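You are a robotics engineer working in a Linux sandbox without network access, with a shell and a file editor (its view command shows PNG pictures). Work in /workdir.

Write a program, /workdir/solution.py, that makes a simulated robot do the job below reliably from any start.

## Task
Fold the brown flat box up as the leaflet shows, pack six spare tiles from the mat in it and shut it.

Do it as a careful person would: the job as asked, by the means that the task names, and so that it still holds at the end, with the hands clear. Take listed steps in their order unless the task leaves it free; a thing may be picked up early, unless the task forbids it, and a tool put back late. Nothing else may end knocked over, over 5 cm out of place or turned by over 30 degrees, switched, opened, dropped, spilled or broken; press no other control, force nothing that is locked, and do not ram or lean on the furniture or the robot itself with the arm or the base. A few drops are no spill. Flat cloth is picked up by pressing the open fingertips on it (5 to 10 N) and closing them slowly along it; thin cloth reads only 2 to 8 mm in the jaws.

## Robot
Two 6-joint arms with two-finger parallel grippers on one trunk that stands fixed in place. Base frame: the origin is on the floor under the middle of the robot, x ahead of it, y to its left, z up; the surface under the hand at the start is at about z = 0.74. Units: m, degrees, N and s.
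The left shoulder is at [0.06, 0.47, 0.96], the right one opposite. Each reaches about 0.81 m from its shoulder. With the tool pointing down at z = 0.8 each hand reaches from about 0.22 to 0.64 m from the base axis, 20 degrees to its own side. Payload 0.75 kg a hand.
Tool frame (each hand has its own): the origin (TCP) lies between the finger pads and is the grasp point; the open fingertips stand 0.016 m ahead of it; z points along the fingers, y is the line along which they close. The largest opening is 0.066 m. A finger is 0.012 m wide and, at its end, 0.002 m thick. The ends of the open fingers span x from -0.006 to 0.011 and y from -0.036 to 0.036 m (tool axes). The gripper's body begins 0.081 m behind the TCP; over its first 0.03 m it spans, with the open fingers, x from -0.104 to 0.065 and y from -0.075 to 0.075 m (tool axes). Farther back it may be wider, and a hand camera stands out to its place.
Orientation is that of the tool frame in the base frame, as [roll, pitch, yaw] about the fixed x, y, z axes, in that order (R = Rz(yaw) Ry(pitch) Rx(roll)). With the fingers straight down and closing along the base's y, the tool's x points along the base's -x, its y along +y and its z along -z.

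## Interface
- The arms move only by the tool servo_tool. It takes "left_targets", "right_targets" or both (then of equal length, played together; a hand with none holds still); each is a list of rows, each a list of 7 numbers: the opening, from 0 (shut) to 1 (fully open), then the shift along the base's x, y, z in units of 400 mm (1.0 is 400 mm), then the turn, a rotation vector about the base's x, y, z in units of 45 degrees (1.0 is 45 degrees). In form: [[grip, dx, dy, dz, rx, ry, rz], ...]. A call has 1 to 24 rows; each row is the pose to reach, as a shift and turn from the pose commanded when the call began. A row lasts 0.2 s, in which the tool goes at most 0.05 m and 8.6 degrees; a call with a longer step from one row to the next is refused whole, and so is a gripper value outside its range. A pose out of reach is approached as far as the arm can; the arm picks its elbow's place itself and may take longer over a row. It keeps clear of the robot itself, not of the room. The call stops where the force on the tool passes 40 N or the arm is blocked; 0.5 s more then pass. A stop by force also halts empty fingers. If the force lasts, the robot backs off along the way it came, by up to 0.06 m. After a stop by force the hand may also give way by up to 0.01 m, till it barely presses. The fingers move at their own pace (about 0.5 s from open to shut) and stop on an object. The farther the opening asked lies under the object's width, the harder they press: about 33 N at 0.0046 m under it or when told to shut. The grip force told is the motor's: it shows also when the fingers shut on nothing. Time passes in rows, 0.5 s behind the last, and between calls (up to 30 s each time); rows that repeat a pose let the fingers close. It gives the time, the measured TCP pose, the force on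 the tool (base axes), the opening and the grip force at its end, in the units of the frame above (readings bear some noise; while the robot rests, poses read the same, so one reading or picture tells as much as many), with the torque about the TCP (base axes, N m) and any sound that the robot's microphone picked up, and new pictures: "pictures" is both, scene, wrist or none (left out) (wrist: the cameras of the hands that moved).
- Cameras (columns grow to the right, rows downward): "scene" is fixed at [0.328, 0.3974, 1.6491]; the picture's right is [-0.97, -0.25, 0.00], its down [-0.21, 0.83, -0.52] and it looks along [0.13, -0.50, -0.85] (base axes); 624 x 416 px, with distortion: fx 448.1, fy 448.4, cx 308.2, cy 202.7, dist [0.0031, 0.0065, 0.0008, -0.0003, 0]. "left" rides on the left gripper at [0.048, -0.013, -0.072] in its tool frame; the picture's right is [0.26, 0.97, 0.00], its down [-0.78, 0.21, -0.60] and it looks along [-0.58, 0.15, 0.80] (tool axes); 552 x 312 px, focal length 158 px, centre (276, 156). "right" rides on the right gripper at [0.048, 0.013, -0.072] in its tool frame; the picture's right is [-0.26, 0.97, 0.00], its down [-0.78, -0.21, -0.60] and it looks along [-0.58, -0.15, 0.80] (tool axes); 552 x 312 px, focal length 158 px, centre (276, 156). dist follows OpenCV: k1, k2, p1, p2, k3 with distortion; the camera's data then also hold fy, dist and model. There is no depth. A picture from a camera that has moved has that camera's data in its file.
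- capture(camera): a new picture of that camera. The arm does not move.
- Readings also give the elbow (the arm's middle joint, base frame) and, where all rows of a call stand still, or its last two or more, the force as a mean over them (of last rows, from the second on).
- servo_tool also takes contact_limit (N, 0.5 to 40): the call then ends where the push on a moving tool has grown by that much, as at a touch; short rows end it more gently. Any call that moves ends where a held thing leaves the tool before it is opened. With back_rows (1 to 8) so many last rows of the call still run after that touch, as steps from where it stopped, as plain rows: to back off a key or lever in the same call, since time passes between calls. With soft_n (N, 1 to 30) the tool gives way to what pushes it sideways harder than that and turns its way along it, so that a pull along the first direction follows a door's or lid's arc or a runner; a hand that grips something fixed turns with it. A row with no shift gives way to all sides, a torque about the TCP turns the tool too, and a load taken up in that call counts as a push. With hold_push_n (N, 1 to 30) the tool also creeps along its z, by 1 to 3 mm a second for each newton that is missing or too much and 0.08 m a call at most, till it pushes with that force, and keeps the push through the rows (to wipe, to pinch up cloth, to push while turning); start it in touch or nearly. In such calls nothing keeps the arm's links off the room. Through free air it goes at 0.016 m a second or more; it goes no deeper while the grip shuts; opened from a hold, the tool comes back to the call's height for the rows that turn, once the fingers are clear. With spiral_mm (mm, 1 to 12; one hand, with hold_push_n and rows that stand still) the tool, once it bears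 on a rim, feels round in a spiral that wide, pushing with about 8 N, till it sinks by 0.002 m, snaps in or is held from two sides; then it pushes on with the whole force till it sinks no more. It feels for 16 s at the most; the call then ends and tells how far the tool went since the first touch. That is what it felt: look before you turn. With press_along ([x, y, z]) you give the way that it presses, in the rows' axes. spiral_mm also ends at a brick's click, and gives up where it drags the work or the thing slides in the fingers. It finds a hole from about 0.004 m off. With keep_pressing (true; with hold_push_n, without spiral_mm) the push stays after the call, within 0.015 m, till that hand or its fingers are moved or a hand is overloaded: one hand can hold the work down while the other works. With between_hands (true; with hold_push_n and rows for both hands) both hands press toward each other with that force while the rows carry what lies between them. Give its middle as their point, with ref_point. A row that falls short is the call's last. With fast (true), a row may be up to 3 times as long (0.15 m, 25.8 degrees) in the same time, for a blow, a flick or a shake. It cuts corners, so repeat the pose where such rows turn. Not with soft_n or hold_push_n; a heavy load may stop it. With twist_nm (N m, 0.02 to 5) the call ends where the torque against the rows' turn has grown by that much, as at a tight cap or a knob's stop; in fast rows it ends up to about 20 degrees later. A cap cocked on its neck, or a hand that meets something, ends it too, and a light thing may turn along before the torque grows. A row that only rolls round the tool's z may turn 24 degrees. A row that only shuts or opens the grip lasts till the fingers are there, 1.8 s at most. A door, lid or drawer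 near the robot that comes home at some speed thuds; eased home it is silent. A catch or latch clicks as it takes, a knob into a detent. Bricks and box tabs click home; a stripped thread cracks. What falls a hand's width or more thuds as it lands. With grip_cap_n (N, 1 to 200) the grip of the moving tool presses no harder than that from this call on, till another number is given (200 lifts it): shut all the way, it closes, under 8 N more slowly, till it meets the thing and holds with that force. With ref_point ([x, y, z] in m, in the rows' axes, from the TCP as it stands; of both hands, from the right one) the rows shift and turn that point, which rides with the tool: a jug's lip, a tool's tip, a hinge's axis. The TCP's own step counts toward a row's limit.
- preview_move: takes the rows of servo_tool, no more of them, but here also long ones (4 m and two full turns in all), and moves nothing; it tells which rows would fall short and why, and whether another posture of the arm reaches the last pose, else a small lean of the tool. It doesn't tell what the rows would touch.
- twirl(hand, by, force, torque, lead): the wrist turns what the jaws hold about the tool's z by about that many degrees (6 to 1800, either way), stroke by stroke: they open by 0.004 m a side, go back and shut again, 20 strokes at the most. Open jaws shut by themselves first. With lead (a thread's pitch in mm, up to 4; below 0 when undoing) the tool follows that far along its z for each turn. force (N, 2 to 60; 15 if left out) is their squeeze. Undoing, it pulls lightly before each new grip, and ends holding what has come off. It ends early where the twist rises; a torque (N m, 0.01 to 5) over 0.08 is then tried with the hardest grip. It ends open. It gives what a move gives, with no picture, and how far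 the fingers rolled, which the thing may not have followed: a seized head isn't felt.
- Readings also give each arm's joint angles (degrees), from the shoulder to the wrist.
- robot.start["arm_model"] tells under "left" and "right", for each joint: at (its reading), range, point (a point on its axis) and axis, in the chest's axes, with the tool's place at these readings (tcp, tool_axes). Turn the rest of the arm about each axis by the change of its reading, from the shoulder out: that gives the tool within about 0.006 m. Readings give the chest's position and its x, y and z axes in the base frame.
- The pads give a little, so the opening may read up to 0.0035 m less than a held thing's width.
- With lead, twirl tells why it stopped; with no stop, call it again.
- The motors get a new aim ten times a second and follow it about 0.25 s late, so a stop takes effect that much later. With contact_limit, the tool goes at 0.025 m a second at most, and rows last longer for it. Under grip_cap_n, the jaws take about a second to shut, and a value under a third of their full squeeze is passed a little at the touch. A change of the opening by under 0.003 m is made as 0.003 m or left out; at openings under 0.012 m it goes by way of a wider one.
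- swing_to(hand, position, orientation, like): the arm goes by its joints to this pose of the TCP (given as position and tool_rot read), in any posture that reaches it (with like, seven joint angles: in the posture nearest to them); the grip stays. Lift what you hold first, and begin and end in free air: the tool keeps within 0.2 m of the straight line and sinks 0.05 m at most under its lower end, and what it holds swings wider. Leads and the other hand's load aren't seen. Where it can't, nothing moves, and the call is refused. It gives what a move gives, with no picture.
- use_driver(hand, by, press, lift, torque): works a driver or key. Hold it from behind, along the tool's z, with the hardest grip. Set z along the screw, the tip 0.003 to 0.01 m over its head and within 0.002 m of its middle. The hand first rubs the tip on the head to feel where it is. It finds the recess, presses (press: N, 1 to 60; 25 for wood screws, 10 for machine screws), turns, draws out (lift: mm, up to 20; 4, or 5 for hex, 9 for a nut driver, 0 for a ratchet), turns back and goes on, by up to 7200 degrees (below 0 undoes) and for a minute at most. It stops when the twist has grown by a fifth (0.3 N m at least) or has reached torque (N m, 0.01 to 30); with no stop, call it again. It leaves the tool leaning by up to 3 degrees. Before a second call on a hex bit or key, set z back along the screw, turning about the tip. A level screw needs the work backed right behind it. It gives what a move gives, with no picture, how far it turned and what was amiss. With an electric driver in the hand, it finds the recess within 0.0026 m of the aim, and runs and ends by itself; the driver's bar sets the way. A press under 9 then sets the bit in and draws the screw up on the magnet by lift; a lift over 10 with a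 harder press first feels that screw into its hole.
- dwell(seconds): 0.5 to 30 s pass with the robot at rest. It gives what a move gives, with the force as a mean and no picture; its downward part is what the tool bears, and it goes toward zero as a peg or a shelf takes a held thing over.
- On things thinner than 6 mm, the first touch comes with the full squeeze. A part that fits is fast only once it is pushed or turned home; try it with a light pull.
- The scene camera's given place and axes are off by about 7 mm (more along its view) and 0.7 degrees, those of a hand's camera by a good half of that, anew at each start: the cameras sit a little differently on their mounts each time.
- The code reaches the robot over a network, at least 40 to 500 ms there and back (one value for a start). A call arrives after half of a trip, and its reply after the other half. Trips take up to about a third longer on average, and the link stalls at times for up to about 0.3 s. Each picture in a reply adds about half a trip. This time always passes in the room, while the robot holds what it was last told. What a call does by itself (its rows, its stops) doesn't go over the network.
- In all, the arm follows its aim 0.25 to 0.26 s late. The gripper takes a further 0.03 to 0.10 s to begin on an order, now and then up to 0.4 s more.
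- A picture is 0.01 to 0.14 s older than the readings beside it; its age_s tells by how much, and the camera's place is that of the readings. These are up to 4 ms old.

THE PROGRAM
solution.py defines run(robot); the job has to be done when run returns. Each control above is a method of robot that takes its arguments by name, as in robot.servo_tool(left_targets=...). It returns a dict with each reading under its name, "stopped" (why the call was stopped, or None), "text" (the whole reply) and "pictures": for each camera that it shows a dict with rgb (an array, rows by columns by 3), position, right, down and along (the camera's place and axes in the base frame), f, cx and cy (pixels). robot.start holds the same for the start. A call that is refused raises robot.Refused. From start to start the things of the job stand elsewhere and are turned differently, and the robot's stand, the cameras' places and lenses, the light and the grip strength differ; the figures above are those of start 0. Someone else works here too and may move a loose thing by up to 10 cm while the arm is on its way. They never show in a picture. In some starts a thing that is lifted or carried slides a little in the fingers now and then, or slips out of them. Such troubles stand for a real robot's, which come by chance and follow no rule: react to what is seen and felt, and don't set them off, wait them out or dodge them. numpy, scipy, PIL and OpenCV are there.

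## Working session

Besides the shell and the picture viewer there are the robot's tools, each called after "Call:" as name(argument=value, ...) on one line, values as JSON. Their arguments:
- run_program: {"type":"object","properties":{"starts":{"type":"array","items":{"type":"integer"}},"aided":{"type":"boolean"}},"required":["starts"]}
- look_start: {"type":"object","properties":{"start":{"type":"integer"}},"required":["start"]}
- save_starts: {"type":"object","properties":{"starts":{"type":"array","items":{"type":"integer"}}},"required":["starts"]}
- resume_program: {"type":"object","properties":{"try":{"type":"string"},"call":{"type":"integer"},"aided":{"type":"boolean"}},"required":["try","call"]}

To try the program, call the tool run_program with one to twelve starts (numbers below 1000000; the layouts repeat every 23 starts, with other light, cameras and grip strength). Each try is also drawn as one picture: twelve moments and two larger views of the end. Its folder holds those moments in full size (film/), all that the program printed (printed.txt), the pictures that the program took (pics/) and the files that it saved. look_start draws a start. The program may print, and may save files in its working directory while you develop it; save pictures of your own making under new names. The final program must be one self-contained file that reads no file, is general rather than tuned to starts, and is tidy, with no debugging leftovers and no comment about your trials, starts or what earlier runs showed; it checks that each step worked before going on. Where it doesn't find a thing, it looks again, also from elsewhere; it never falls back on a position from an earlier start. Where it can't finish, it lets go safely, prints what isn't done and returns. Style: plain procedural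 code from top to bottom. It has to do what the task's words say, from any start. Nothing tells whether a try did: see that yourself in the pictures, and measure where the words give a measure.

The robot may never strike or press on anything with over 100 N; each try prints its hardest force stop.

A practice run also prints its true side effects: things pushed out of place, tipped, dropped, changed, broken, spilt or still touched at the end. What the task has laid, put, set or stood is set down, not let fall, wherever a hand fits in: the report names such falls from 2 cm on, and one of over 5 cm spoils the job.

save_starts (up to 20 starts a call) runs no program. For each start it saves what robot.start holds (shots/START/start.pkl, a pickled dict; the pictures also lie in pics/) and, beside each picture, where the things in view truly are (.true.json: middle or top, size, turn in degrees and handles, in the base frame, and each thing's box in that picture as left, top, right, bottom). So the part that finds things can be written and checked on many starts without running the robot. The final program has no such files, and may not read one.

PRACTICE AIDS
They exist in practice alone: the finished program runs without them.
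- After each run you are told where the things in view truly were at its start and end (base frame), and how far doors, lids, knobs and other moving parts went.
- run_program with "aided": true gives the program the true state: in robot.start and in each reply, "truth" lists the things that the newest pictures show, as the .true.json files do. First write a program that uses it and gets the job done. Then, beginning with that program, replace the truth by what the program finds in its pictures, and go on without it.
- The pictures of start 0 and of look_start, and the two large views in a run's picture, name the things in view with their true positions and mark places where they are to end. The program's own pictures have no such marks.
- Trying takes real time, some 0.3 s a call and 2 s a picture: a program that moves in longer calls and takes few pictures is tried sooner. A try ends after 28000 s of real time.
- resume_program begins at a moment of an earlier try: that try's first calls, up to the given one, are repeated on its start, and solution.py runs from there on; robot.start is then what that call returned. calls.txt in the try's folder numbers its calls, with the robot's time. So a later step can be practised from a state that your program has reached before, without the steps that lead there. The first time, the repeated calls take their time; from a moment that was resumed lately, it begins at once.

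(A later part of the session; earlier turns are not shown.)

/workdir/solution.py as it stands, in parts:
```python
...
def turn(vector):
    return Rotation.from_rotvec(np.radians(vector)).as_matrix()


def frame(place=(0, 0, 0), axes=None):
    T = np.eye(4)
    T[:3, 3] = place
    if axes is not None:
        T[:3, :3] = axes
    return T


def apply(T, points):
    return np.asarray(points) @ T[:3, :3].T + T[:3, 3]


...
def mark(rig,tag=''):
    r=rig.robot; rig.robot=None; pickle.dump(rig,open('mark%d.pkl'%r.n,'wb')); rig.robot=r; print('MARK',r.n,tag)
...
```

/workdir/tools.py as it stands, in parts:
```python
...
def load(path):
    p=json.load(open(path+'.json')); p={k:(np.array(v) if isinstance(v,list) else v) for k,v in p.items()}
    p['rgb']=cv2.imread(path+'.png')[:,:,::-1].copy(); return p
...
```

Call:
run_program(starts=[18], aided=true)

```text
start 18: the program ran to its end; ended at 287 s after 72 calls; force stops 0; side effects: tile box is still touched; tile box right side is still touched; picture: runs/024_start18/film.png
truly, at the start (base frame, m): brown flat box middle [0.379, -0.144, 0.741], turned -96.0 degrees; spare tile middle [0.334, 0.159, 0.757], turned 7.0 degrees; brown flat box inside top [0.381, -0.144, 0.743], turned -96.0 degrees; spare tile middle [0.409, 0.333, 0.757], turned -2.0 degrees; spare tile middle [0.414, 0.248, 0.757], turned 10.0 degrees; spare tile middle [0.418, 0.163, 0.757], turned -3.0 degrees; spare tile middle [0.33, 0.244, 0.757], turned 5.0 degrees; spare tile middle [0.325, 0.329, 0.757], turned 0.0 degrees; mat middle [0.372, 0.246, 0.744], turned 3.0 degrees; brown flat box left front ear middle [0.293, -0.012, 0.741], turned to -0.0 degrees (shut 90.0, open 0.0); brown flat box left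 side middle [0.391, -0.021, 0.741], turned to 0.0 degrees (shut 90.0, open 0.0); brown flat box front wall middle [0.284, -0.134, 0.741], turned to -0.0 degrees (shut 90.0, open 0.0); brown flat box wall top middle [0.259, -0.132, 0.741], turned to -0.0 degrees (shut 90.0, open 0.0); brown flat box inner wall middle [0.235, -0.13, 0.741], turned to 0.0 degrees (shut 90.0, open 0.0); brown flat box left back ear middle [0.485, -0.03, 0.741], turned to 0.0 degrees (shut 90.0, open 0.0); brown flat box back wall middle [0.474, -0.153, 0.741], turned to -0.0 degrees (shut 90.0, open 0.0)
truly, at the end (base frame, m): brown flat box middle [0.398, -0.119, 0.741], turned -97.0 degrees; spare tile middle [0.334, 0.159, 0.757], turned 7.0 degrees; brown flat box inside top [0.4, -0.12, 0.743], turned -97.0 degrees; spare tile middle [0.409, 0.333, 0.757], turned -2.0 degrees; spare tile middle [0.414, 0.248, 0.757], turned 10.0 degrees; spare tile middle [0.418, 0.163, 0.757], turned -3.0 degrees; spare tile middle [0.33, 0.244, 0.757], turned 5.0 degrees; spare tile middle [0.325, 0.329, 0.757], turned 0.0 degrees; brown flat box right side middle [0.387, -0.224, 0.763], turned to 81.3 degrees (shut 90.0, open 0.0); brown flat box right front ear middle [0.289, -0.212, 0.763], turned to 0.0 degrees (shut 90.0, open 0.0); brown flat box right back ear middle [0.481, -0.234, 0.763], turned to 0.0 degrees (shut 90.0, open 0.0); brown flat box front wall middle [0.303, -0.109, 0.742], turned to 0.0 degrees (shut 90.0, open 0.0); brown flat box wall top middle [0.279, -0.106, 0.742], turned to 0.0 degrees (shut 90.0, open 0.0); brown flat box back wall middle [0.494, -0.13, 0.742], turned to 0.0 degrees (shut 90.0, open 0.0); brown flat box inner wall middle [0.254, -0.103, 0.742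], turned to 0.0 degrees (shut 90.0, open 0.0); brown flat box right lid wing middle [0.573, -0.253, 0.742], turned to 0.0 degrees (shut 90.0, open 0.0)
truly, parts that move: brown flat box left front ear turns from 90 (shut) to 0 (open) degrees: -0 at the start, -0 to -0 on the way, -0 at the end; brown flat box left side turns from 90 (shut) to 0 (open) degrees: 0 at the start, 0 to 0 on the way, 0 at the end; brown flat box front wall turns from 90 (shut) to 0 (open) degrees: -0 at the start, -0 to 0.1 on the way, 0 at the end; brown flat box wall top turns from 90 (shut) to 0 (open) degrees: -0 at the start, -0 to -0 on the way, 0 at the end; brown flat box inner wall turns from 90 (shut) to 0 (open) degrees: 0 at the start, 0 to 0 on the way, 0 at the end; brown flat box left back ear turns from 90 (shut) to 0 (open) degrees: 0 at the start, 0 to 0 on the way, 0 at the end; brown flat box back wall turns from 90 (shut) to 0 (open) degrees: -0 at the start, -0 to -0 on the way, 0 at the end; brown flat box right side turns from 90 (shut) to 0 (open) degrees: 0 at the start, 0 to 121.7 on the way, 81.3 at the end
   seen 3.8 0.0
   seen 2.1 0.0
17 r1 F [ 8.  -4.7 15. ] gap 43.7/6 tips [135.4   0.1  27.5] [98.4  0.5  4.2] sideR=39 ('box', [1.0, -3.0, 1.0], 1, 0)
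   seen 16.9 14.8
24 tilt 130 F [ 7.2 -2.9 14.7] gap 39.1/8 tips [129.    1.5  29.2] [99.1  1.9  4.1] sideR=55 ('box', [3.0, -0.0, 1.0], 0, 0)
   seen 26.6 25.2
32 tilt 132 F [ 8.7 -4.4 13.9] gap 35.2/9 tips [124.4  -0.5  27.6] [98.3 -0.4  4. ] sideR=69 ('box', [3.0, -0.0, 1.0], 1, 0)
   seen 34.5 33.4
39 shut F [ 5.5 -0.7 14.1] gap 27.6/3 tips [116.7   1.2   3.3] [89.1  1.4  3. ] sideR=60 ('box', [5.0, 3.0, 1.0], 0, 0)
40 close 132 F [ 7.6 -4.8 13.4] gap 4.6/12 tips [96.1  0.5  5.8] [92.7  0.6  2.8] sideR=122 ('box', [5.0, 4.0, 1.0], 0, 0)
MARK 40 
41 fold 125 F [-7.   4.7  2.9] gap 3.2/7 tips [96.7 -0.4  5.1] [94.1 -0.4  3.3] sideR=118 ('box', [4.0, 3.0, 1.0], 0, 0)
43   free after 0 F [-3.8  2.4  1.3] gap 40.5/1 tips [136.3  -0.6   3.1] [95.8 -0.6  3.2] sideR=67 ('box', [3.0, -1.0, 2.0], 0, 0)
45 fold 125 F [ 6.6 -3.2  9. ] gap 6.2/12 tips [100.    0.8   6.5] [94.9  0.9  3. ] sideR=113 ('box', [6.0, 2.0, 1.0], 0, 0)
47   free after 0 F [-5.   3.1  1.9] gap 40.5/1 tips [136.8  -0.6   3.3] [96.3 -0.7  3.5] sideR=67 ('box', [4.0, -2.0, 2.0], 1, 0)
49 fold 125 F [ 4.6 -0.5 11. ] gap 6.2/11 tips [99.8  0.9  6.6] [94.7  1.   3.2] sideR=112 ('box', [9.0, 2.0, 1.0], 0, 0)
51   free after 0 F [-4.7  2.4  1.4] gap 40.0/0 tips [137.6  -0.1   3.1] [97.6 -0.2  3.3] sideR=67 ('box', [5.0, -4.0, 1.0], 1, 0)
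53 fold 125 F [ 6.3 -1.6  9.4] gap 6.0/12 tips [100.8   0.7   6.5] [95.8  0.7  3.1] sideR=113 ('box', [9.0, 1.0, 1.0], 0, 0)
56   free after 1 F [-4.5  2.4  1.5] gap 40.3/1 tips [136.8  -1.1   3.1] [96.5 -1.   3.3] sideR=69 ('box', [8.0, -0.0, 2.0], 0, 0)
58 fold 125 F [ 6.7 -4.  10.5] gap 6.4/13 tips [100.5   1.    6.6] [95.2  1.   2.9] sideR=112 ('box', [11.0, 2.0, 1.0], 0, 0)
63   free after 3 F [-4.5  2.7  1.2] gap 40.5/1 tips [136.   -0.3   3. ] [95.5 -0.5  3.3] sideR=69 ('box', [10.0, -1.0, 1.0], 0, 0)
65 fold 135 F [ 7.  -2.2 14.2] gap 12.2/12 tips [102.6   1.6  11.4] [93.9  1.7  2.9] sideR=114 ('box', [13.0, 3.0, 1.0], 0, 0)
67   free after 0 F [-3.9  2.3  1. ] gap 40.3/1 tips [136.    0.1   2.9] [95.7 -0.1  3.2] sideR=69 ('box', [11.0, -2.0, 1.0], 1, 0)
69 fold 142 F [ 7.7 -4.4 16.8] gap 15.4/11 tips [102.2   3.   14.8] [92.6  3.1  2.8] sideR=116 ('box', [17.0, 3.0, 1.0], 0, 0)
71   free after 0 F [-4.7  3.   1.5] gap 40.0/1 tips [136.5  -0.6   3.1] [96.5 -0.7  3.2] sideR=69 ('box', [12.0, -2.0, 2.0], 1, 0)
```

```bash
cd /workdir
cat > t9.py <<'E'
from solution import *
import glob,json,collections
np.set_printoptions(precision=1)
A=collections.defaultdict(dict)
def add(key,th):
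    b=[t for t in th if t['name']=='brown flat box']
    if not b or any(abs(t.get('now',0))>.3 for t in th): return
    b=b[0]; B=np.linalg.inv(frame(np.array(b['centre'])*1000,turn([0,0,b['yaw']])))
    for t in th:
        if 'pivot' in t:
            ax=np.array(t['axis'])@B[:3,:3].T; a=np.degrees(np.arctan2(ax[1],ax[0])); a=(a+45)%90-45
            C=frame(axes=turn([0,0,-a*.5]))@B
            A[t['name'][15:]][key,tuple(b['centre'])]=np.r_[apply(C,np.array(t['pivot'])*1000)[:2],apply(C,np.array(t['centre'])*1000)[:2],apply(C,np.array(t.get('handles',[[0,0,0]])[0])*1000)[:2] if 'handles' in t else [0,0]]
for f in glob.glob('shots/*/pics/*.true.json'): add(f.split('/')[1],json.load(open(f))['things'])
for f in glob.glob('runs/*/log.pkl'):
    d=pickle.load(open(f,'rb'))
    for l in d[1]:
        r=l['r'] if isinstance(l,dict) else l[2]
        add(f.split('start')[1][:2].strip('/'),r.get('truth',[]))
for k,v in A.items():
    v=np.array(list(v.values())); print(k,len(v),v.mean(0),v.std(0))
E
python3 t9.py; ls shots/0/pics; python3 - <<'E'
import sys; sys.path.insert(0,'/workdir')
import cv2
a=cv2.imread('/workdir/shots/16/pics/000_scene.png'); b=cv2.imread('/workdir/shots/6/pics/000_scene.png')
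import numpy as np
cv2.imwrite('/workdir/v/a.png',cv2.resize(np.hstack([a,b]),None,fx=1.4,fy=1.4,interpolation=cv2.INTER_CUBIC))
E
```

```text
front wall 98 [  0.  -74.1   0.  -95.8   0.    0. ] [0.5 0.4 0.5 0.4 0.  0. ]
wall top 92 [   0.  -117.1    0.  -120.7    0.     0. ] [0.5 0.4 0.5 0.4 0.  0. ]
inner wall 80 [  -0.  -123.9    0.  -145.1    0.  -158.2] [0.5 0.5 0.6 0.4 0.6 0.4]
right front ear 65 [ 123.8  -70.6  123.1  -97.7  118.8 -118.6] [0.4 0.5 0.5 0.6 0.5 0.6]
right side 67 [101.5   0.1 123.2   0.1   0.    0. ] [0.4 0.5 0.4 0.5 0.  0. ]
left front ear 55 [-123.7  -70.6 -122.9  -97.8 -114.  -118.8] [0.5 0.6 0.5 0.5 0.5 0.5]
back wall 94 [-0.  74.1 -0.1 95.8  0.   0. ] [0.4 0.4 0.5 0.4 0.  0. ]
left side 56 [-101.5    0.  -123.1    0.     0.     0. ] [0.4 0.6 0.4 0.5 0.  0. ]
left back ear 51 [-123.8   70.7 -122.8   95.  -114.1  113.2] [0.5 0.6 0.5 0.6 0.5 0.6]
lid 12 [  0.2 117.3   0.3 186.4   0.    0. ] [0.3 0.3 0.5 0.4 0.  0. ]
right back ear 63 [123.7  70.8 122.9  95.2 118.7 113.3] [0.5 0.5 0.5 0.5 0.5 0.5]
left lid wing 35 [ -96.8  186.3 -113.1  189.1 -123.9  198.6] [0.6 0.5 0.7 0.6 0.7 0.6]
right lid wing 43 [ 96.9 186.4 113.3 189.1 123.9 198.6] [0.7 0.5 0.7 0.5 0.6 0.6]
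lid flap 3 [  0.4 255.2   0.3 272.3   0.3 282.3] [0.3 0.3 0.  0.3 0.4 0.3]
000_left.json
000_left.png
000_left.true.json
000_right.json
000_right.png
000_right.true.json
000_scene.json
000_scene.png
000_scene.true.json
```

View /workdir/v/a.png

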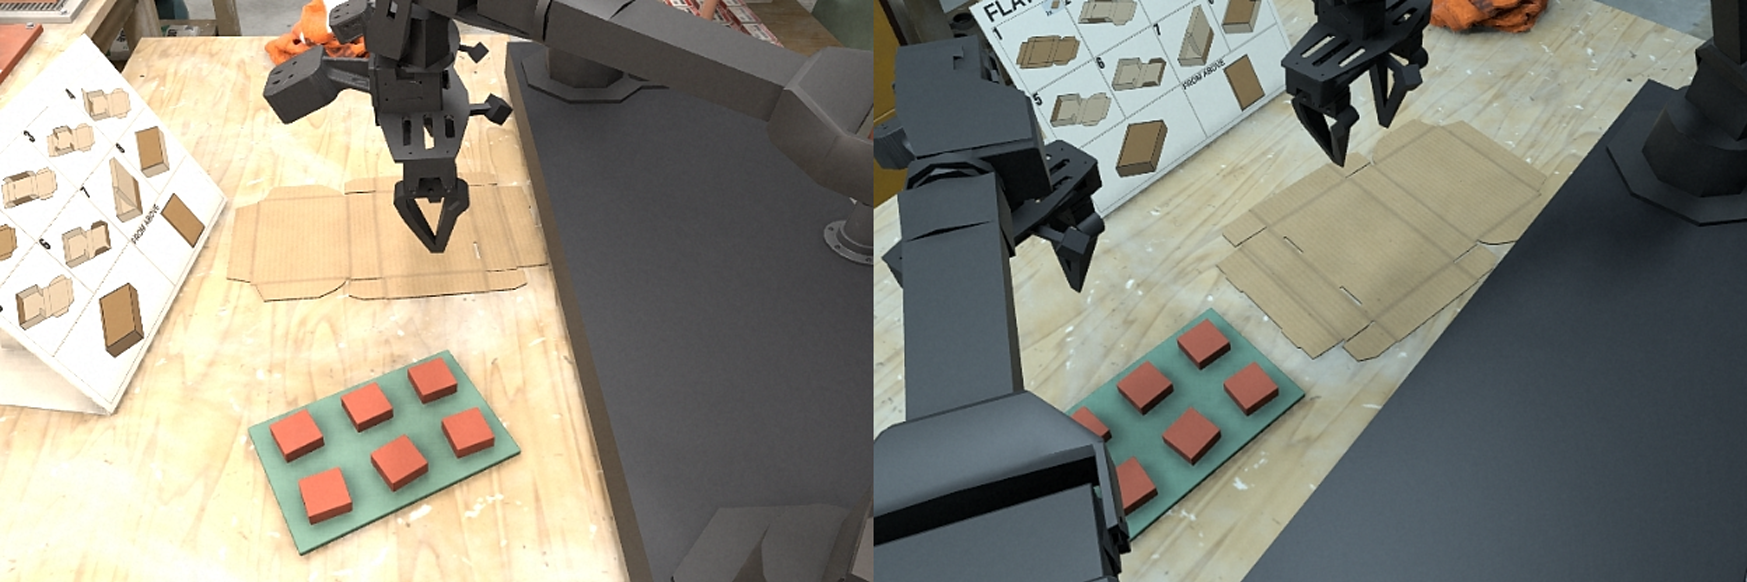

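```bash
cd /workdir && ls && cat src/a_vis.py
```

```text
__pycache__
d5.pkl
dbg.py
exp.py
geo0.py
kin.py
lib0.py
mk.sh
model0.py
pics
runs
sheet.py
shots
solution.py
src
start0
t1.py
t2.py
t3.py
t4.py
t5.py
t6.py
t7.py
t8.py
t9.py
tools.py
v
vis.py
import cv2
import numpy as np
from scipy.ndimage import gaussian_filter1d
from scipy.spatial.transform import Rotation

MM = 0.001
THICK = 3.0


def turn(vector):
    return Rotation.from_rotvec(np.radians(vector)).as_matrix()


def frame(place=(0, 0, 0), axes=None):
    T = np.eye(4)
    T[:3, 3] = place
    if axes is not None:
        T[:3, :3] = axes
    return T


def apply(T, points):
    return np.asarray(points) @ T[:3, :3].T + T[:3, 3]


def mirrored(half):
    return half + [(-x, y) for x, y in half[::-1]]


# name: parent, hinge point, hinge axis, outline (mm, on the flat blank)
PANELS = {
    'base': (None, None, None, mirrored([(101.5, -74), (101.5, 74)])),
    'front': ('base', (0, -74), (-1, 0), mirrored([(101.5, -117.2), (101.5, -74)])),
    'rim': ('front', (0, -117.2), (-1, 0), mirrored([(97.5, -124), (97.5, -117.2)])),
    'inner': ('rim', (0, -124), (-1, 0), mirrored([(95.5, -165), (97.5, -124)])),
    'back': ('base', (0, 74), (1, 0), mirrored([(101.5, 74), (101.5, 117.3)])),
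    'lid': ('back', (0, 117.3), (1, 0), mirrored([(98, 117.3), (98, 257.3)])),
    'tuck': ('lid', (0, 257.3), (1, 0), mirrored([(94, 257.3), (82, 291.5)])),
}
for _s, _n in ((1, 'R'), (-1, 'L')):
    for _k, _p, _at, _ax, _o in (
            ('side', 'base', (101.5, 0), (0, -_s), [(101.5, -70.7), (145, -70.7), (145, 70.7), (101.5, 70.7)]),
            ('fear', 'side' + _n, (124, -70.7), (-1, 0), [(104.7, -126), (133, -126), (142, -107), (142, -70.7), (104.7, -70.7)]),
            ('bear', 'side' + _n, (124, 70.7), (1, 0), [(105, 70.7), (143.5, 70.7), (143.5, 101), (133, 121.5), (105, 121.5)]),
            ('wing', 'lid', (98, 186), (0, -_s), [(98, 123.5), (106, 127), (117, 138), (127, 153), (133, 164), (133, 237), (98, 251)])):
        PANELS[_k + _n] = (_p, (_s * _at[0], _at[1]), _ax, [(_s * x, y) for x, y in _o][::_s])
NAMES = list(PANELS)


def panel_frames(angles):
    """Each panel's frame in the box frame (mm; origin on the table under the middle of the base)."""
    out = {}
    for name, (parent, at, axis, _) in PANELS.items():
        if parent is None:
            out[name] = frame((0, 0, THICK / 2))
        else:
            R = turn(np.array([*axis, 0.0]) * angles.get(name, 0.0))
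            out[name] = out[parent] @ frame(np.array([*at, 0]) - R @ [*at, 0], R)
    return out


def on_hinge(name, point):
    parent, at, axis, outline = PANELS[name]
    if parent is None:
        return False
    along = np.array(outline) @ axis
    off = (np.array(outline) - at) @ (axis[1], -axis[0])
    span = along[np.abs(off) < 0.1]
    return abs((point - at) @ (axis[1], -axis[0])) < 0.1 and span.min() <= point @ axis <= span.max()


def build_pieces(length=14.0):
    rows = []
    for index, (name, (parent, at, axis, outline)) in enumerate(PANELS.items()):
        corners = np.array(outline, float)
        for a, b in zip(corners, np.roll(corners, -1, 0)):
            size = np.linalg.norm(b - a)
            count = int(round(size / length))
            for k in range(count):
                middle = a + (b - a) * (k + 0.5) / count
                if any(on_hinge(c, middle) for c in PANELS if PANELS[c][0] == name):
                    continue
                way = (b - a) / size
                rows.append([index, on_hinge(name, middle), *middle, *way, 0.4 * size / count])
    return np.array(rows)


PIECES = build_pieces()


def project(picture, local):
    """Pixels of points given in the camera's frame."""
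    depth = np.maximum(local[..., 2], 1e-3)
    x, y = local[..., 0] / depth, local[..., 1] / depth
    if picture.get('dist') is not None:
        k1, k2, p1, p2, k3 = picture['dist']
        r = np.minimum(x * x + y * y, 2.0)
        s = 1 + k1 * r + k2 * r * r + k3 * r ** 3
        x, y = x * s + 2 * p1 * x * y + p2 * (r + 2 * x * x), y * s + p1 * (r + 2 * y * y) + 2 * p2 * x * y
    return np.stack([picture['cx'] + picture['f'] * x, picture['cy'] + picture.get('fy', picture['f']) * y], -1) - 0.5


def camera_frame(picture):
    axes = Rotation.from_matrix(np.c_[picture['right'], picture['down'], picture['along']]).as_matrix()
    return frame(np.array(picture['position']) / MM, axes)


def prepare(picture):
    """Log colours, and where the picture shows something other than the black robot."""
    rgb = picture['rgb'].astype(np.float32)
    grey = rgb.mean(2)
    dark = ((rgb[..., 0] < 0.42 * np.percentile(rgb[..., 0], 85)) | (rgb[..., 0] < 1.04 * rgb[..., 2]) & (grey < 0.6 * np.percentile(grey, 85))).astype(np.uint8)
    dark = cv2.dilate(cv2.morphologyEx(dark, cv2.MORPH_OPEN, np.ones((9, 9), np.uint8)), np.ones((7, 7), np.uint8))
    return np.dstack([np.log(rgb + 10), 1.0 - dark]).astype(np.float32)


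def hidden(points, eye, frames):
    """Which points (box frame) lie behind a panel as seen from the eye."""
    out = np.zeros(len(points), bool)
    for name, T in frames.items():
        back = np.linalg.inv(T)
        p, e = apply(back, points), apply(back, eye)
        crossing = (p[:, 2] * e[2] < 0) & (np.abs(p[:, 2]) > 2.2)
        hit = p[:, :2] + (e[:2] - p[:, :2]) * (p[:, 2] / np.where(crossing, p[:, 2] - e[2], 1))[:, None]
        corners = np.array(PANELS[name][3], float)
        ways = np.roll(corners, -1, 0) - corners
        ways /= np.linalg.norm(ways, axis=1)[:, None]
        inside = ways[:, 0] * (hit[:, None, 1] - corners[:, 1]) - ways[:, 1] * (hit[:, None, 0] - corners[:, 0])
        out |= crossing & (inside > -2).all(1)
    return out


def line_evidence(picture, image, view, angles, reach):
    """For each visible piece of a crease or edge: how much the picture looks like it, at offsets across it."""
    frames = panel_frames(angles)
    eye = np.linalg.inv(view)[:3, 3]
    index = PIECES[:, 0].astype(int)
    T = np.array([frames[n] for n in NAMES])[index]
    crease = PIECES[:, 1] > 0
    zeros = np.zeros(len(PIECES))
    flat = np.c_[PIECES[:, 2:4], zeros]
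    middle = np.einsum('nij,nj->ni', T[:, :3, :3], flat) + T[:, :3, 3]
    way = np.einsum('nij,nj->ni', T[:, :3, :2], PIECES[:, 4:6])
    up = T[:, :3, 2]
    outward = np.cross(way, up)
    sight = eye - middle
    distance = np.linalg.norm(sight, axis=1)
    sight /= distance[:, None]
    facing = np.sign((sight * up).sum(1))
    pixels = lambda p: project(picture, apply(view, p))
    centre = pixels(middle)
    along = pixels(middle + way) - centre
    across = along[:, ::-1] * (1, -1) / np.maximum(np.linalg.norm(along, axis=1), 1e-9)[:, None]
    spread = ((pixels(middle + outward) - centre) * across).sum(1)
    across *= np.where(spread < 0, -1, 1)[:, None]
    spread = np.abs(spread)
    rim = np.abs(((pixels(middle + up) - centre) * across).sum(1)) * THICK * ((sight * outward).sum(1) > 0)
    band = ~crease & (rim > 0.8)
    flat[:, 2] = np.where(band, 0, facing * THICK / 2)
    middle = middle + up * flat[:, 2:]
    centre = pixels(middle)
    depth = apply(view, middle)[:, 2]
    height, width = image.shape[:2]
    keep = ((depth > 15) & (centre[:, 0] > 3) & (centre[:, 0] < width - 4) & (centre[:, 1] > 3) & (centre[:, 1] < height - 4)
            & ~hidden(middle, eye, frames) & (band | (spread > 0.25)))
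    step = np.maximum(0.5, 0.5 * picture['f'] / np.maximum(depth, 15))
    half = int(reach / 0.5) + 12
    offsets = np.arange(-half, half + 1)
    grid = (centre[keep, None, None] + along[keep, None, None] * (PIECES[keep, 6, None] * np.linspace(-1, 1, 9))[:, None, :, None]
            + across[keep, None, None] * (step[keep, None] * offsets)[:, :, None, None]).astype(np.float32)
    if not keep.any():
        return None
    strips = cv2.remap(image, grid.reshape(len(grid), -1, 2), None, cv2.INTER_LINEAR).reshape(len(grid), -1, 9, 4).mean(2)
    scores = []
    for strip, is_crease, is_band, px, wide, thick in zip(strips, crease[keep], band[keep], step[keep], spread[keep], rim[keep]):
        grey = strip[:, :3].mean(1)
        if is_crease:
            sigma = max(1.9 * wide, 1.0) / px
            score = gaussian_filter1d(grey, sigma, order=2, truncate=6) * sigma ** 2 / 0.02
        elif is_band:
            sigma = max(0.5 * thick, 0.8) / px
            score = gaussian_filter1d(grey, sigma, order=2, truncate=6) * sigma ** 2 / 0.08
        else:
            sigma = max(0.9 / px, 1.0)
            score = np.linalg.norm(gaussian_filter1d(strip[:, :3], sigma, axis=0, order=1), axis=1) * sigma / 0.08
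        seen = cv2.erode(strip[:, 3:], np.ones((2 * int(2 * sigma) + 1, 1), np.uint8))[:, 0] > 0.99
        score = np.maximum(score, 0)
        scores.append(np.where(seen, score / np.sqrt(1 + score ** 2), np.nan))
    return dict(index=index[keep], flat=flat[keep], centre=centre[keep], across=across[keep], step=step[keep],
                score=np.array(scores), offsets=offsets, crease=crease[keep], band=band[keep])


def piece_offsets(picture, view, angles, found):
    frames = panel_frames(angles)
    T = np.array([view @ frames[n] for n in NAMES])[found['index']]
    local = np.einsum('nij,nj->ni', T[:, :3, :3], found['flat']) + T[:, :3, 3]
    return ((project(picture, local) - found['centre']) * found['across']).sum(1) / found['step']


def fit_lines(picture, image, model, covariance, reach=24.0):
    """The parameters (prior: zero mean, this covariance) at which model(parameters) = (view, angles) suits the picture best."""
    count = len(covariance)
    prior = np.linalg.inv(covariance)
    x = np.zeros(count)
    rng = np.random.default_rng(0)
    for stage, span in enumerate((reach, min(reach, 10.0), 4.0)):
        found = line_evidence(picture, image, *model(x), span)
        if found is None:
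            return None
        steps = 0.02 * np.sqrt(np.diag(covariance))
        J = np.array([piece_offsets(picture, *model(x + e), found) / e.sum() for e in np.diag(steps)]).T
        offsets, seen = found['offsets'], ~np.isnan(found['score'])
        score = np.where(seen, found['score'], 0.15)
        rows = np.arange(len(J))
        tries = np.zeros((1, count))
        for blur in ((7, 5, 3, 2), (4, 2.5, 1.5), (1.5, 1))[stage]:
            smooth = gaussian_filter1d(score, blur, axis=1, mode='constant', cval=0.15)
            smooth = smooth - gaussian_filter1d(score, 3 * blur + 4, axis=1, mode='constant', cval=0.15) * 0.7
            local = np.linalg.inv(prior + J.T @ J / len(J) * count / (2.0 * blur) ** 2)
            if stage == 0 and len(tries) == 1:
                tries = rng.multivariate_normal(-x, 1.5 * covariance, 4000)
            for _ in range(3):
                tries = np.vstack([tries, tries[rng.integers(len(tries), size=1200)]
                                   + rng.multivariate_normal(np.zeros(count), local, 1200) * rng.uniform(0.2, 1, (1200, 1))])
                at = np.clip(np.rint(tries @ J.T).astype(int) - offsets[0], 0, len(offsets) - 1)
                value = smooth[rows, at].sum(1) - 0.12 * np.einsum('ni,ij,nj->n', tries + x, prior, tries + x)
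                tries = tries[np.argsort(-value)[:40 if stage == 0 else 12]]
        dx = tries[0]
        if stage == 2:
            for width in (3, 2.5, 2, 2):
                belief = np.where(seen, score, 0) ** 4 * np.exp(-0.5 * ((offsets - (J @ dx)[:, None]) / width) ** 2)
                mass = belief.sum(1)
                peak = (belief * offsets).sum(1) / (mass + 1e-9)
                weight = mass / (mass + 0.15) / 1.5 ** 2
                information = (J.T * weight) @ J
                dx = np.linalg.solve(prior + information, (J.T * weight) @ peak - prior @ x)
        x = x + dx
    at = np.clip(np.rint(J @ dx).astype(int) - offsets[0], 0, len(offsets) - 1)
    usable = seen[rows, at]
    return dict(x=x, information=information, spread=np.linalg.inv(prior + information), used=int(usable.sum()),
                quality=float(score[rows, at][usable].mean()) if usable.any() else 0.0, found=found, hit=np.where(usable, score[rows, at], np.nan),
                residual=(peak - J @ dx), weight=weight)
```

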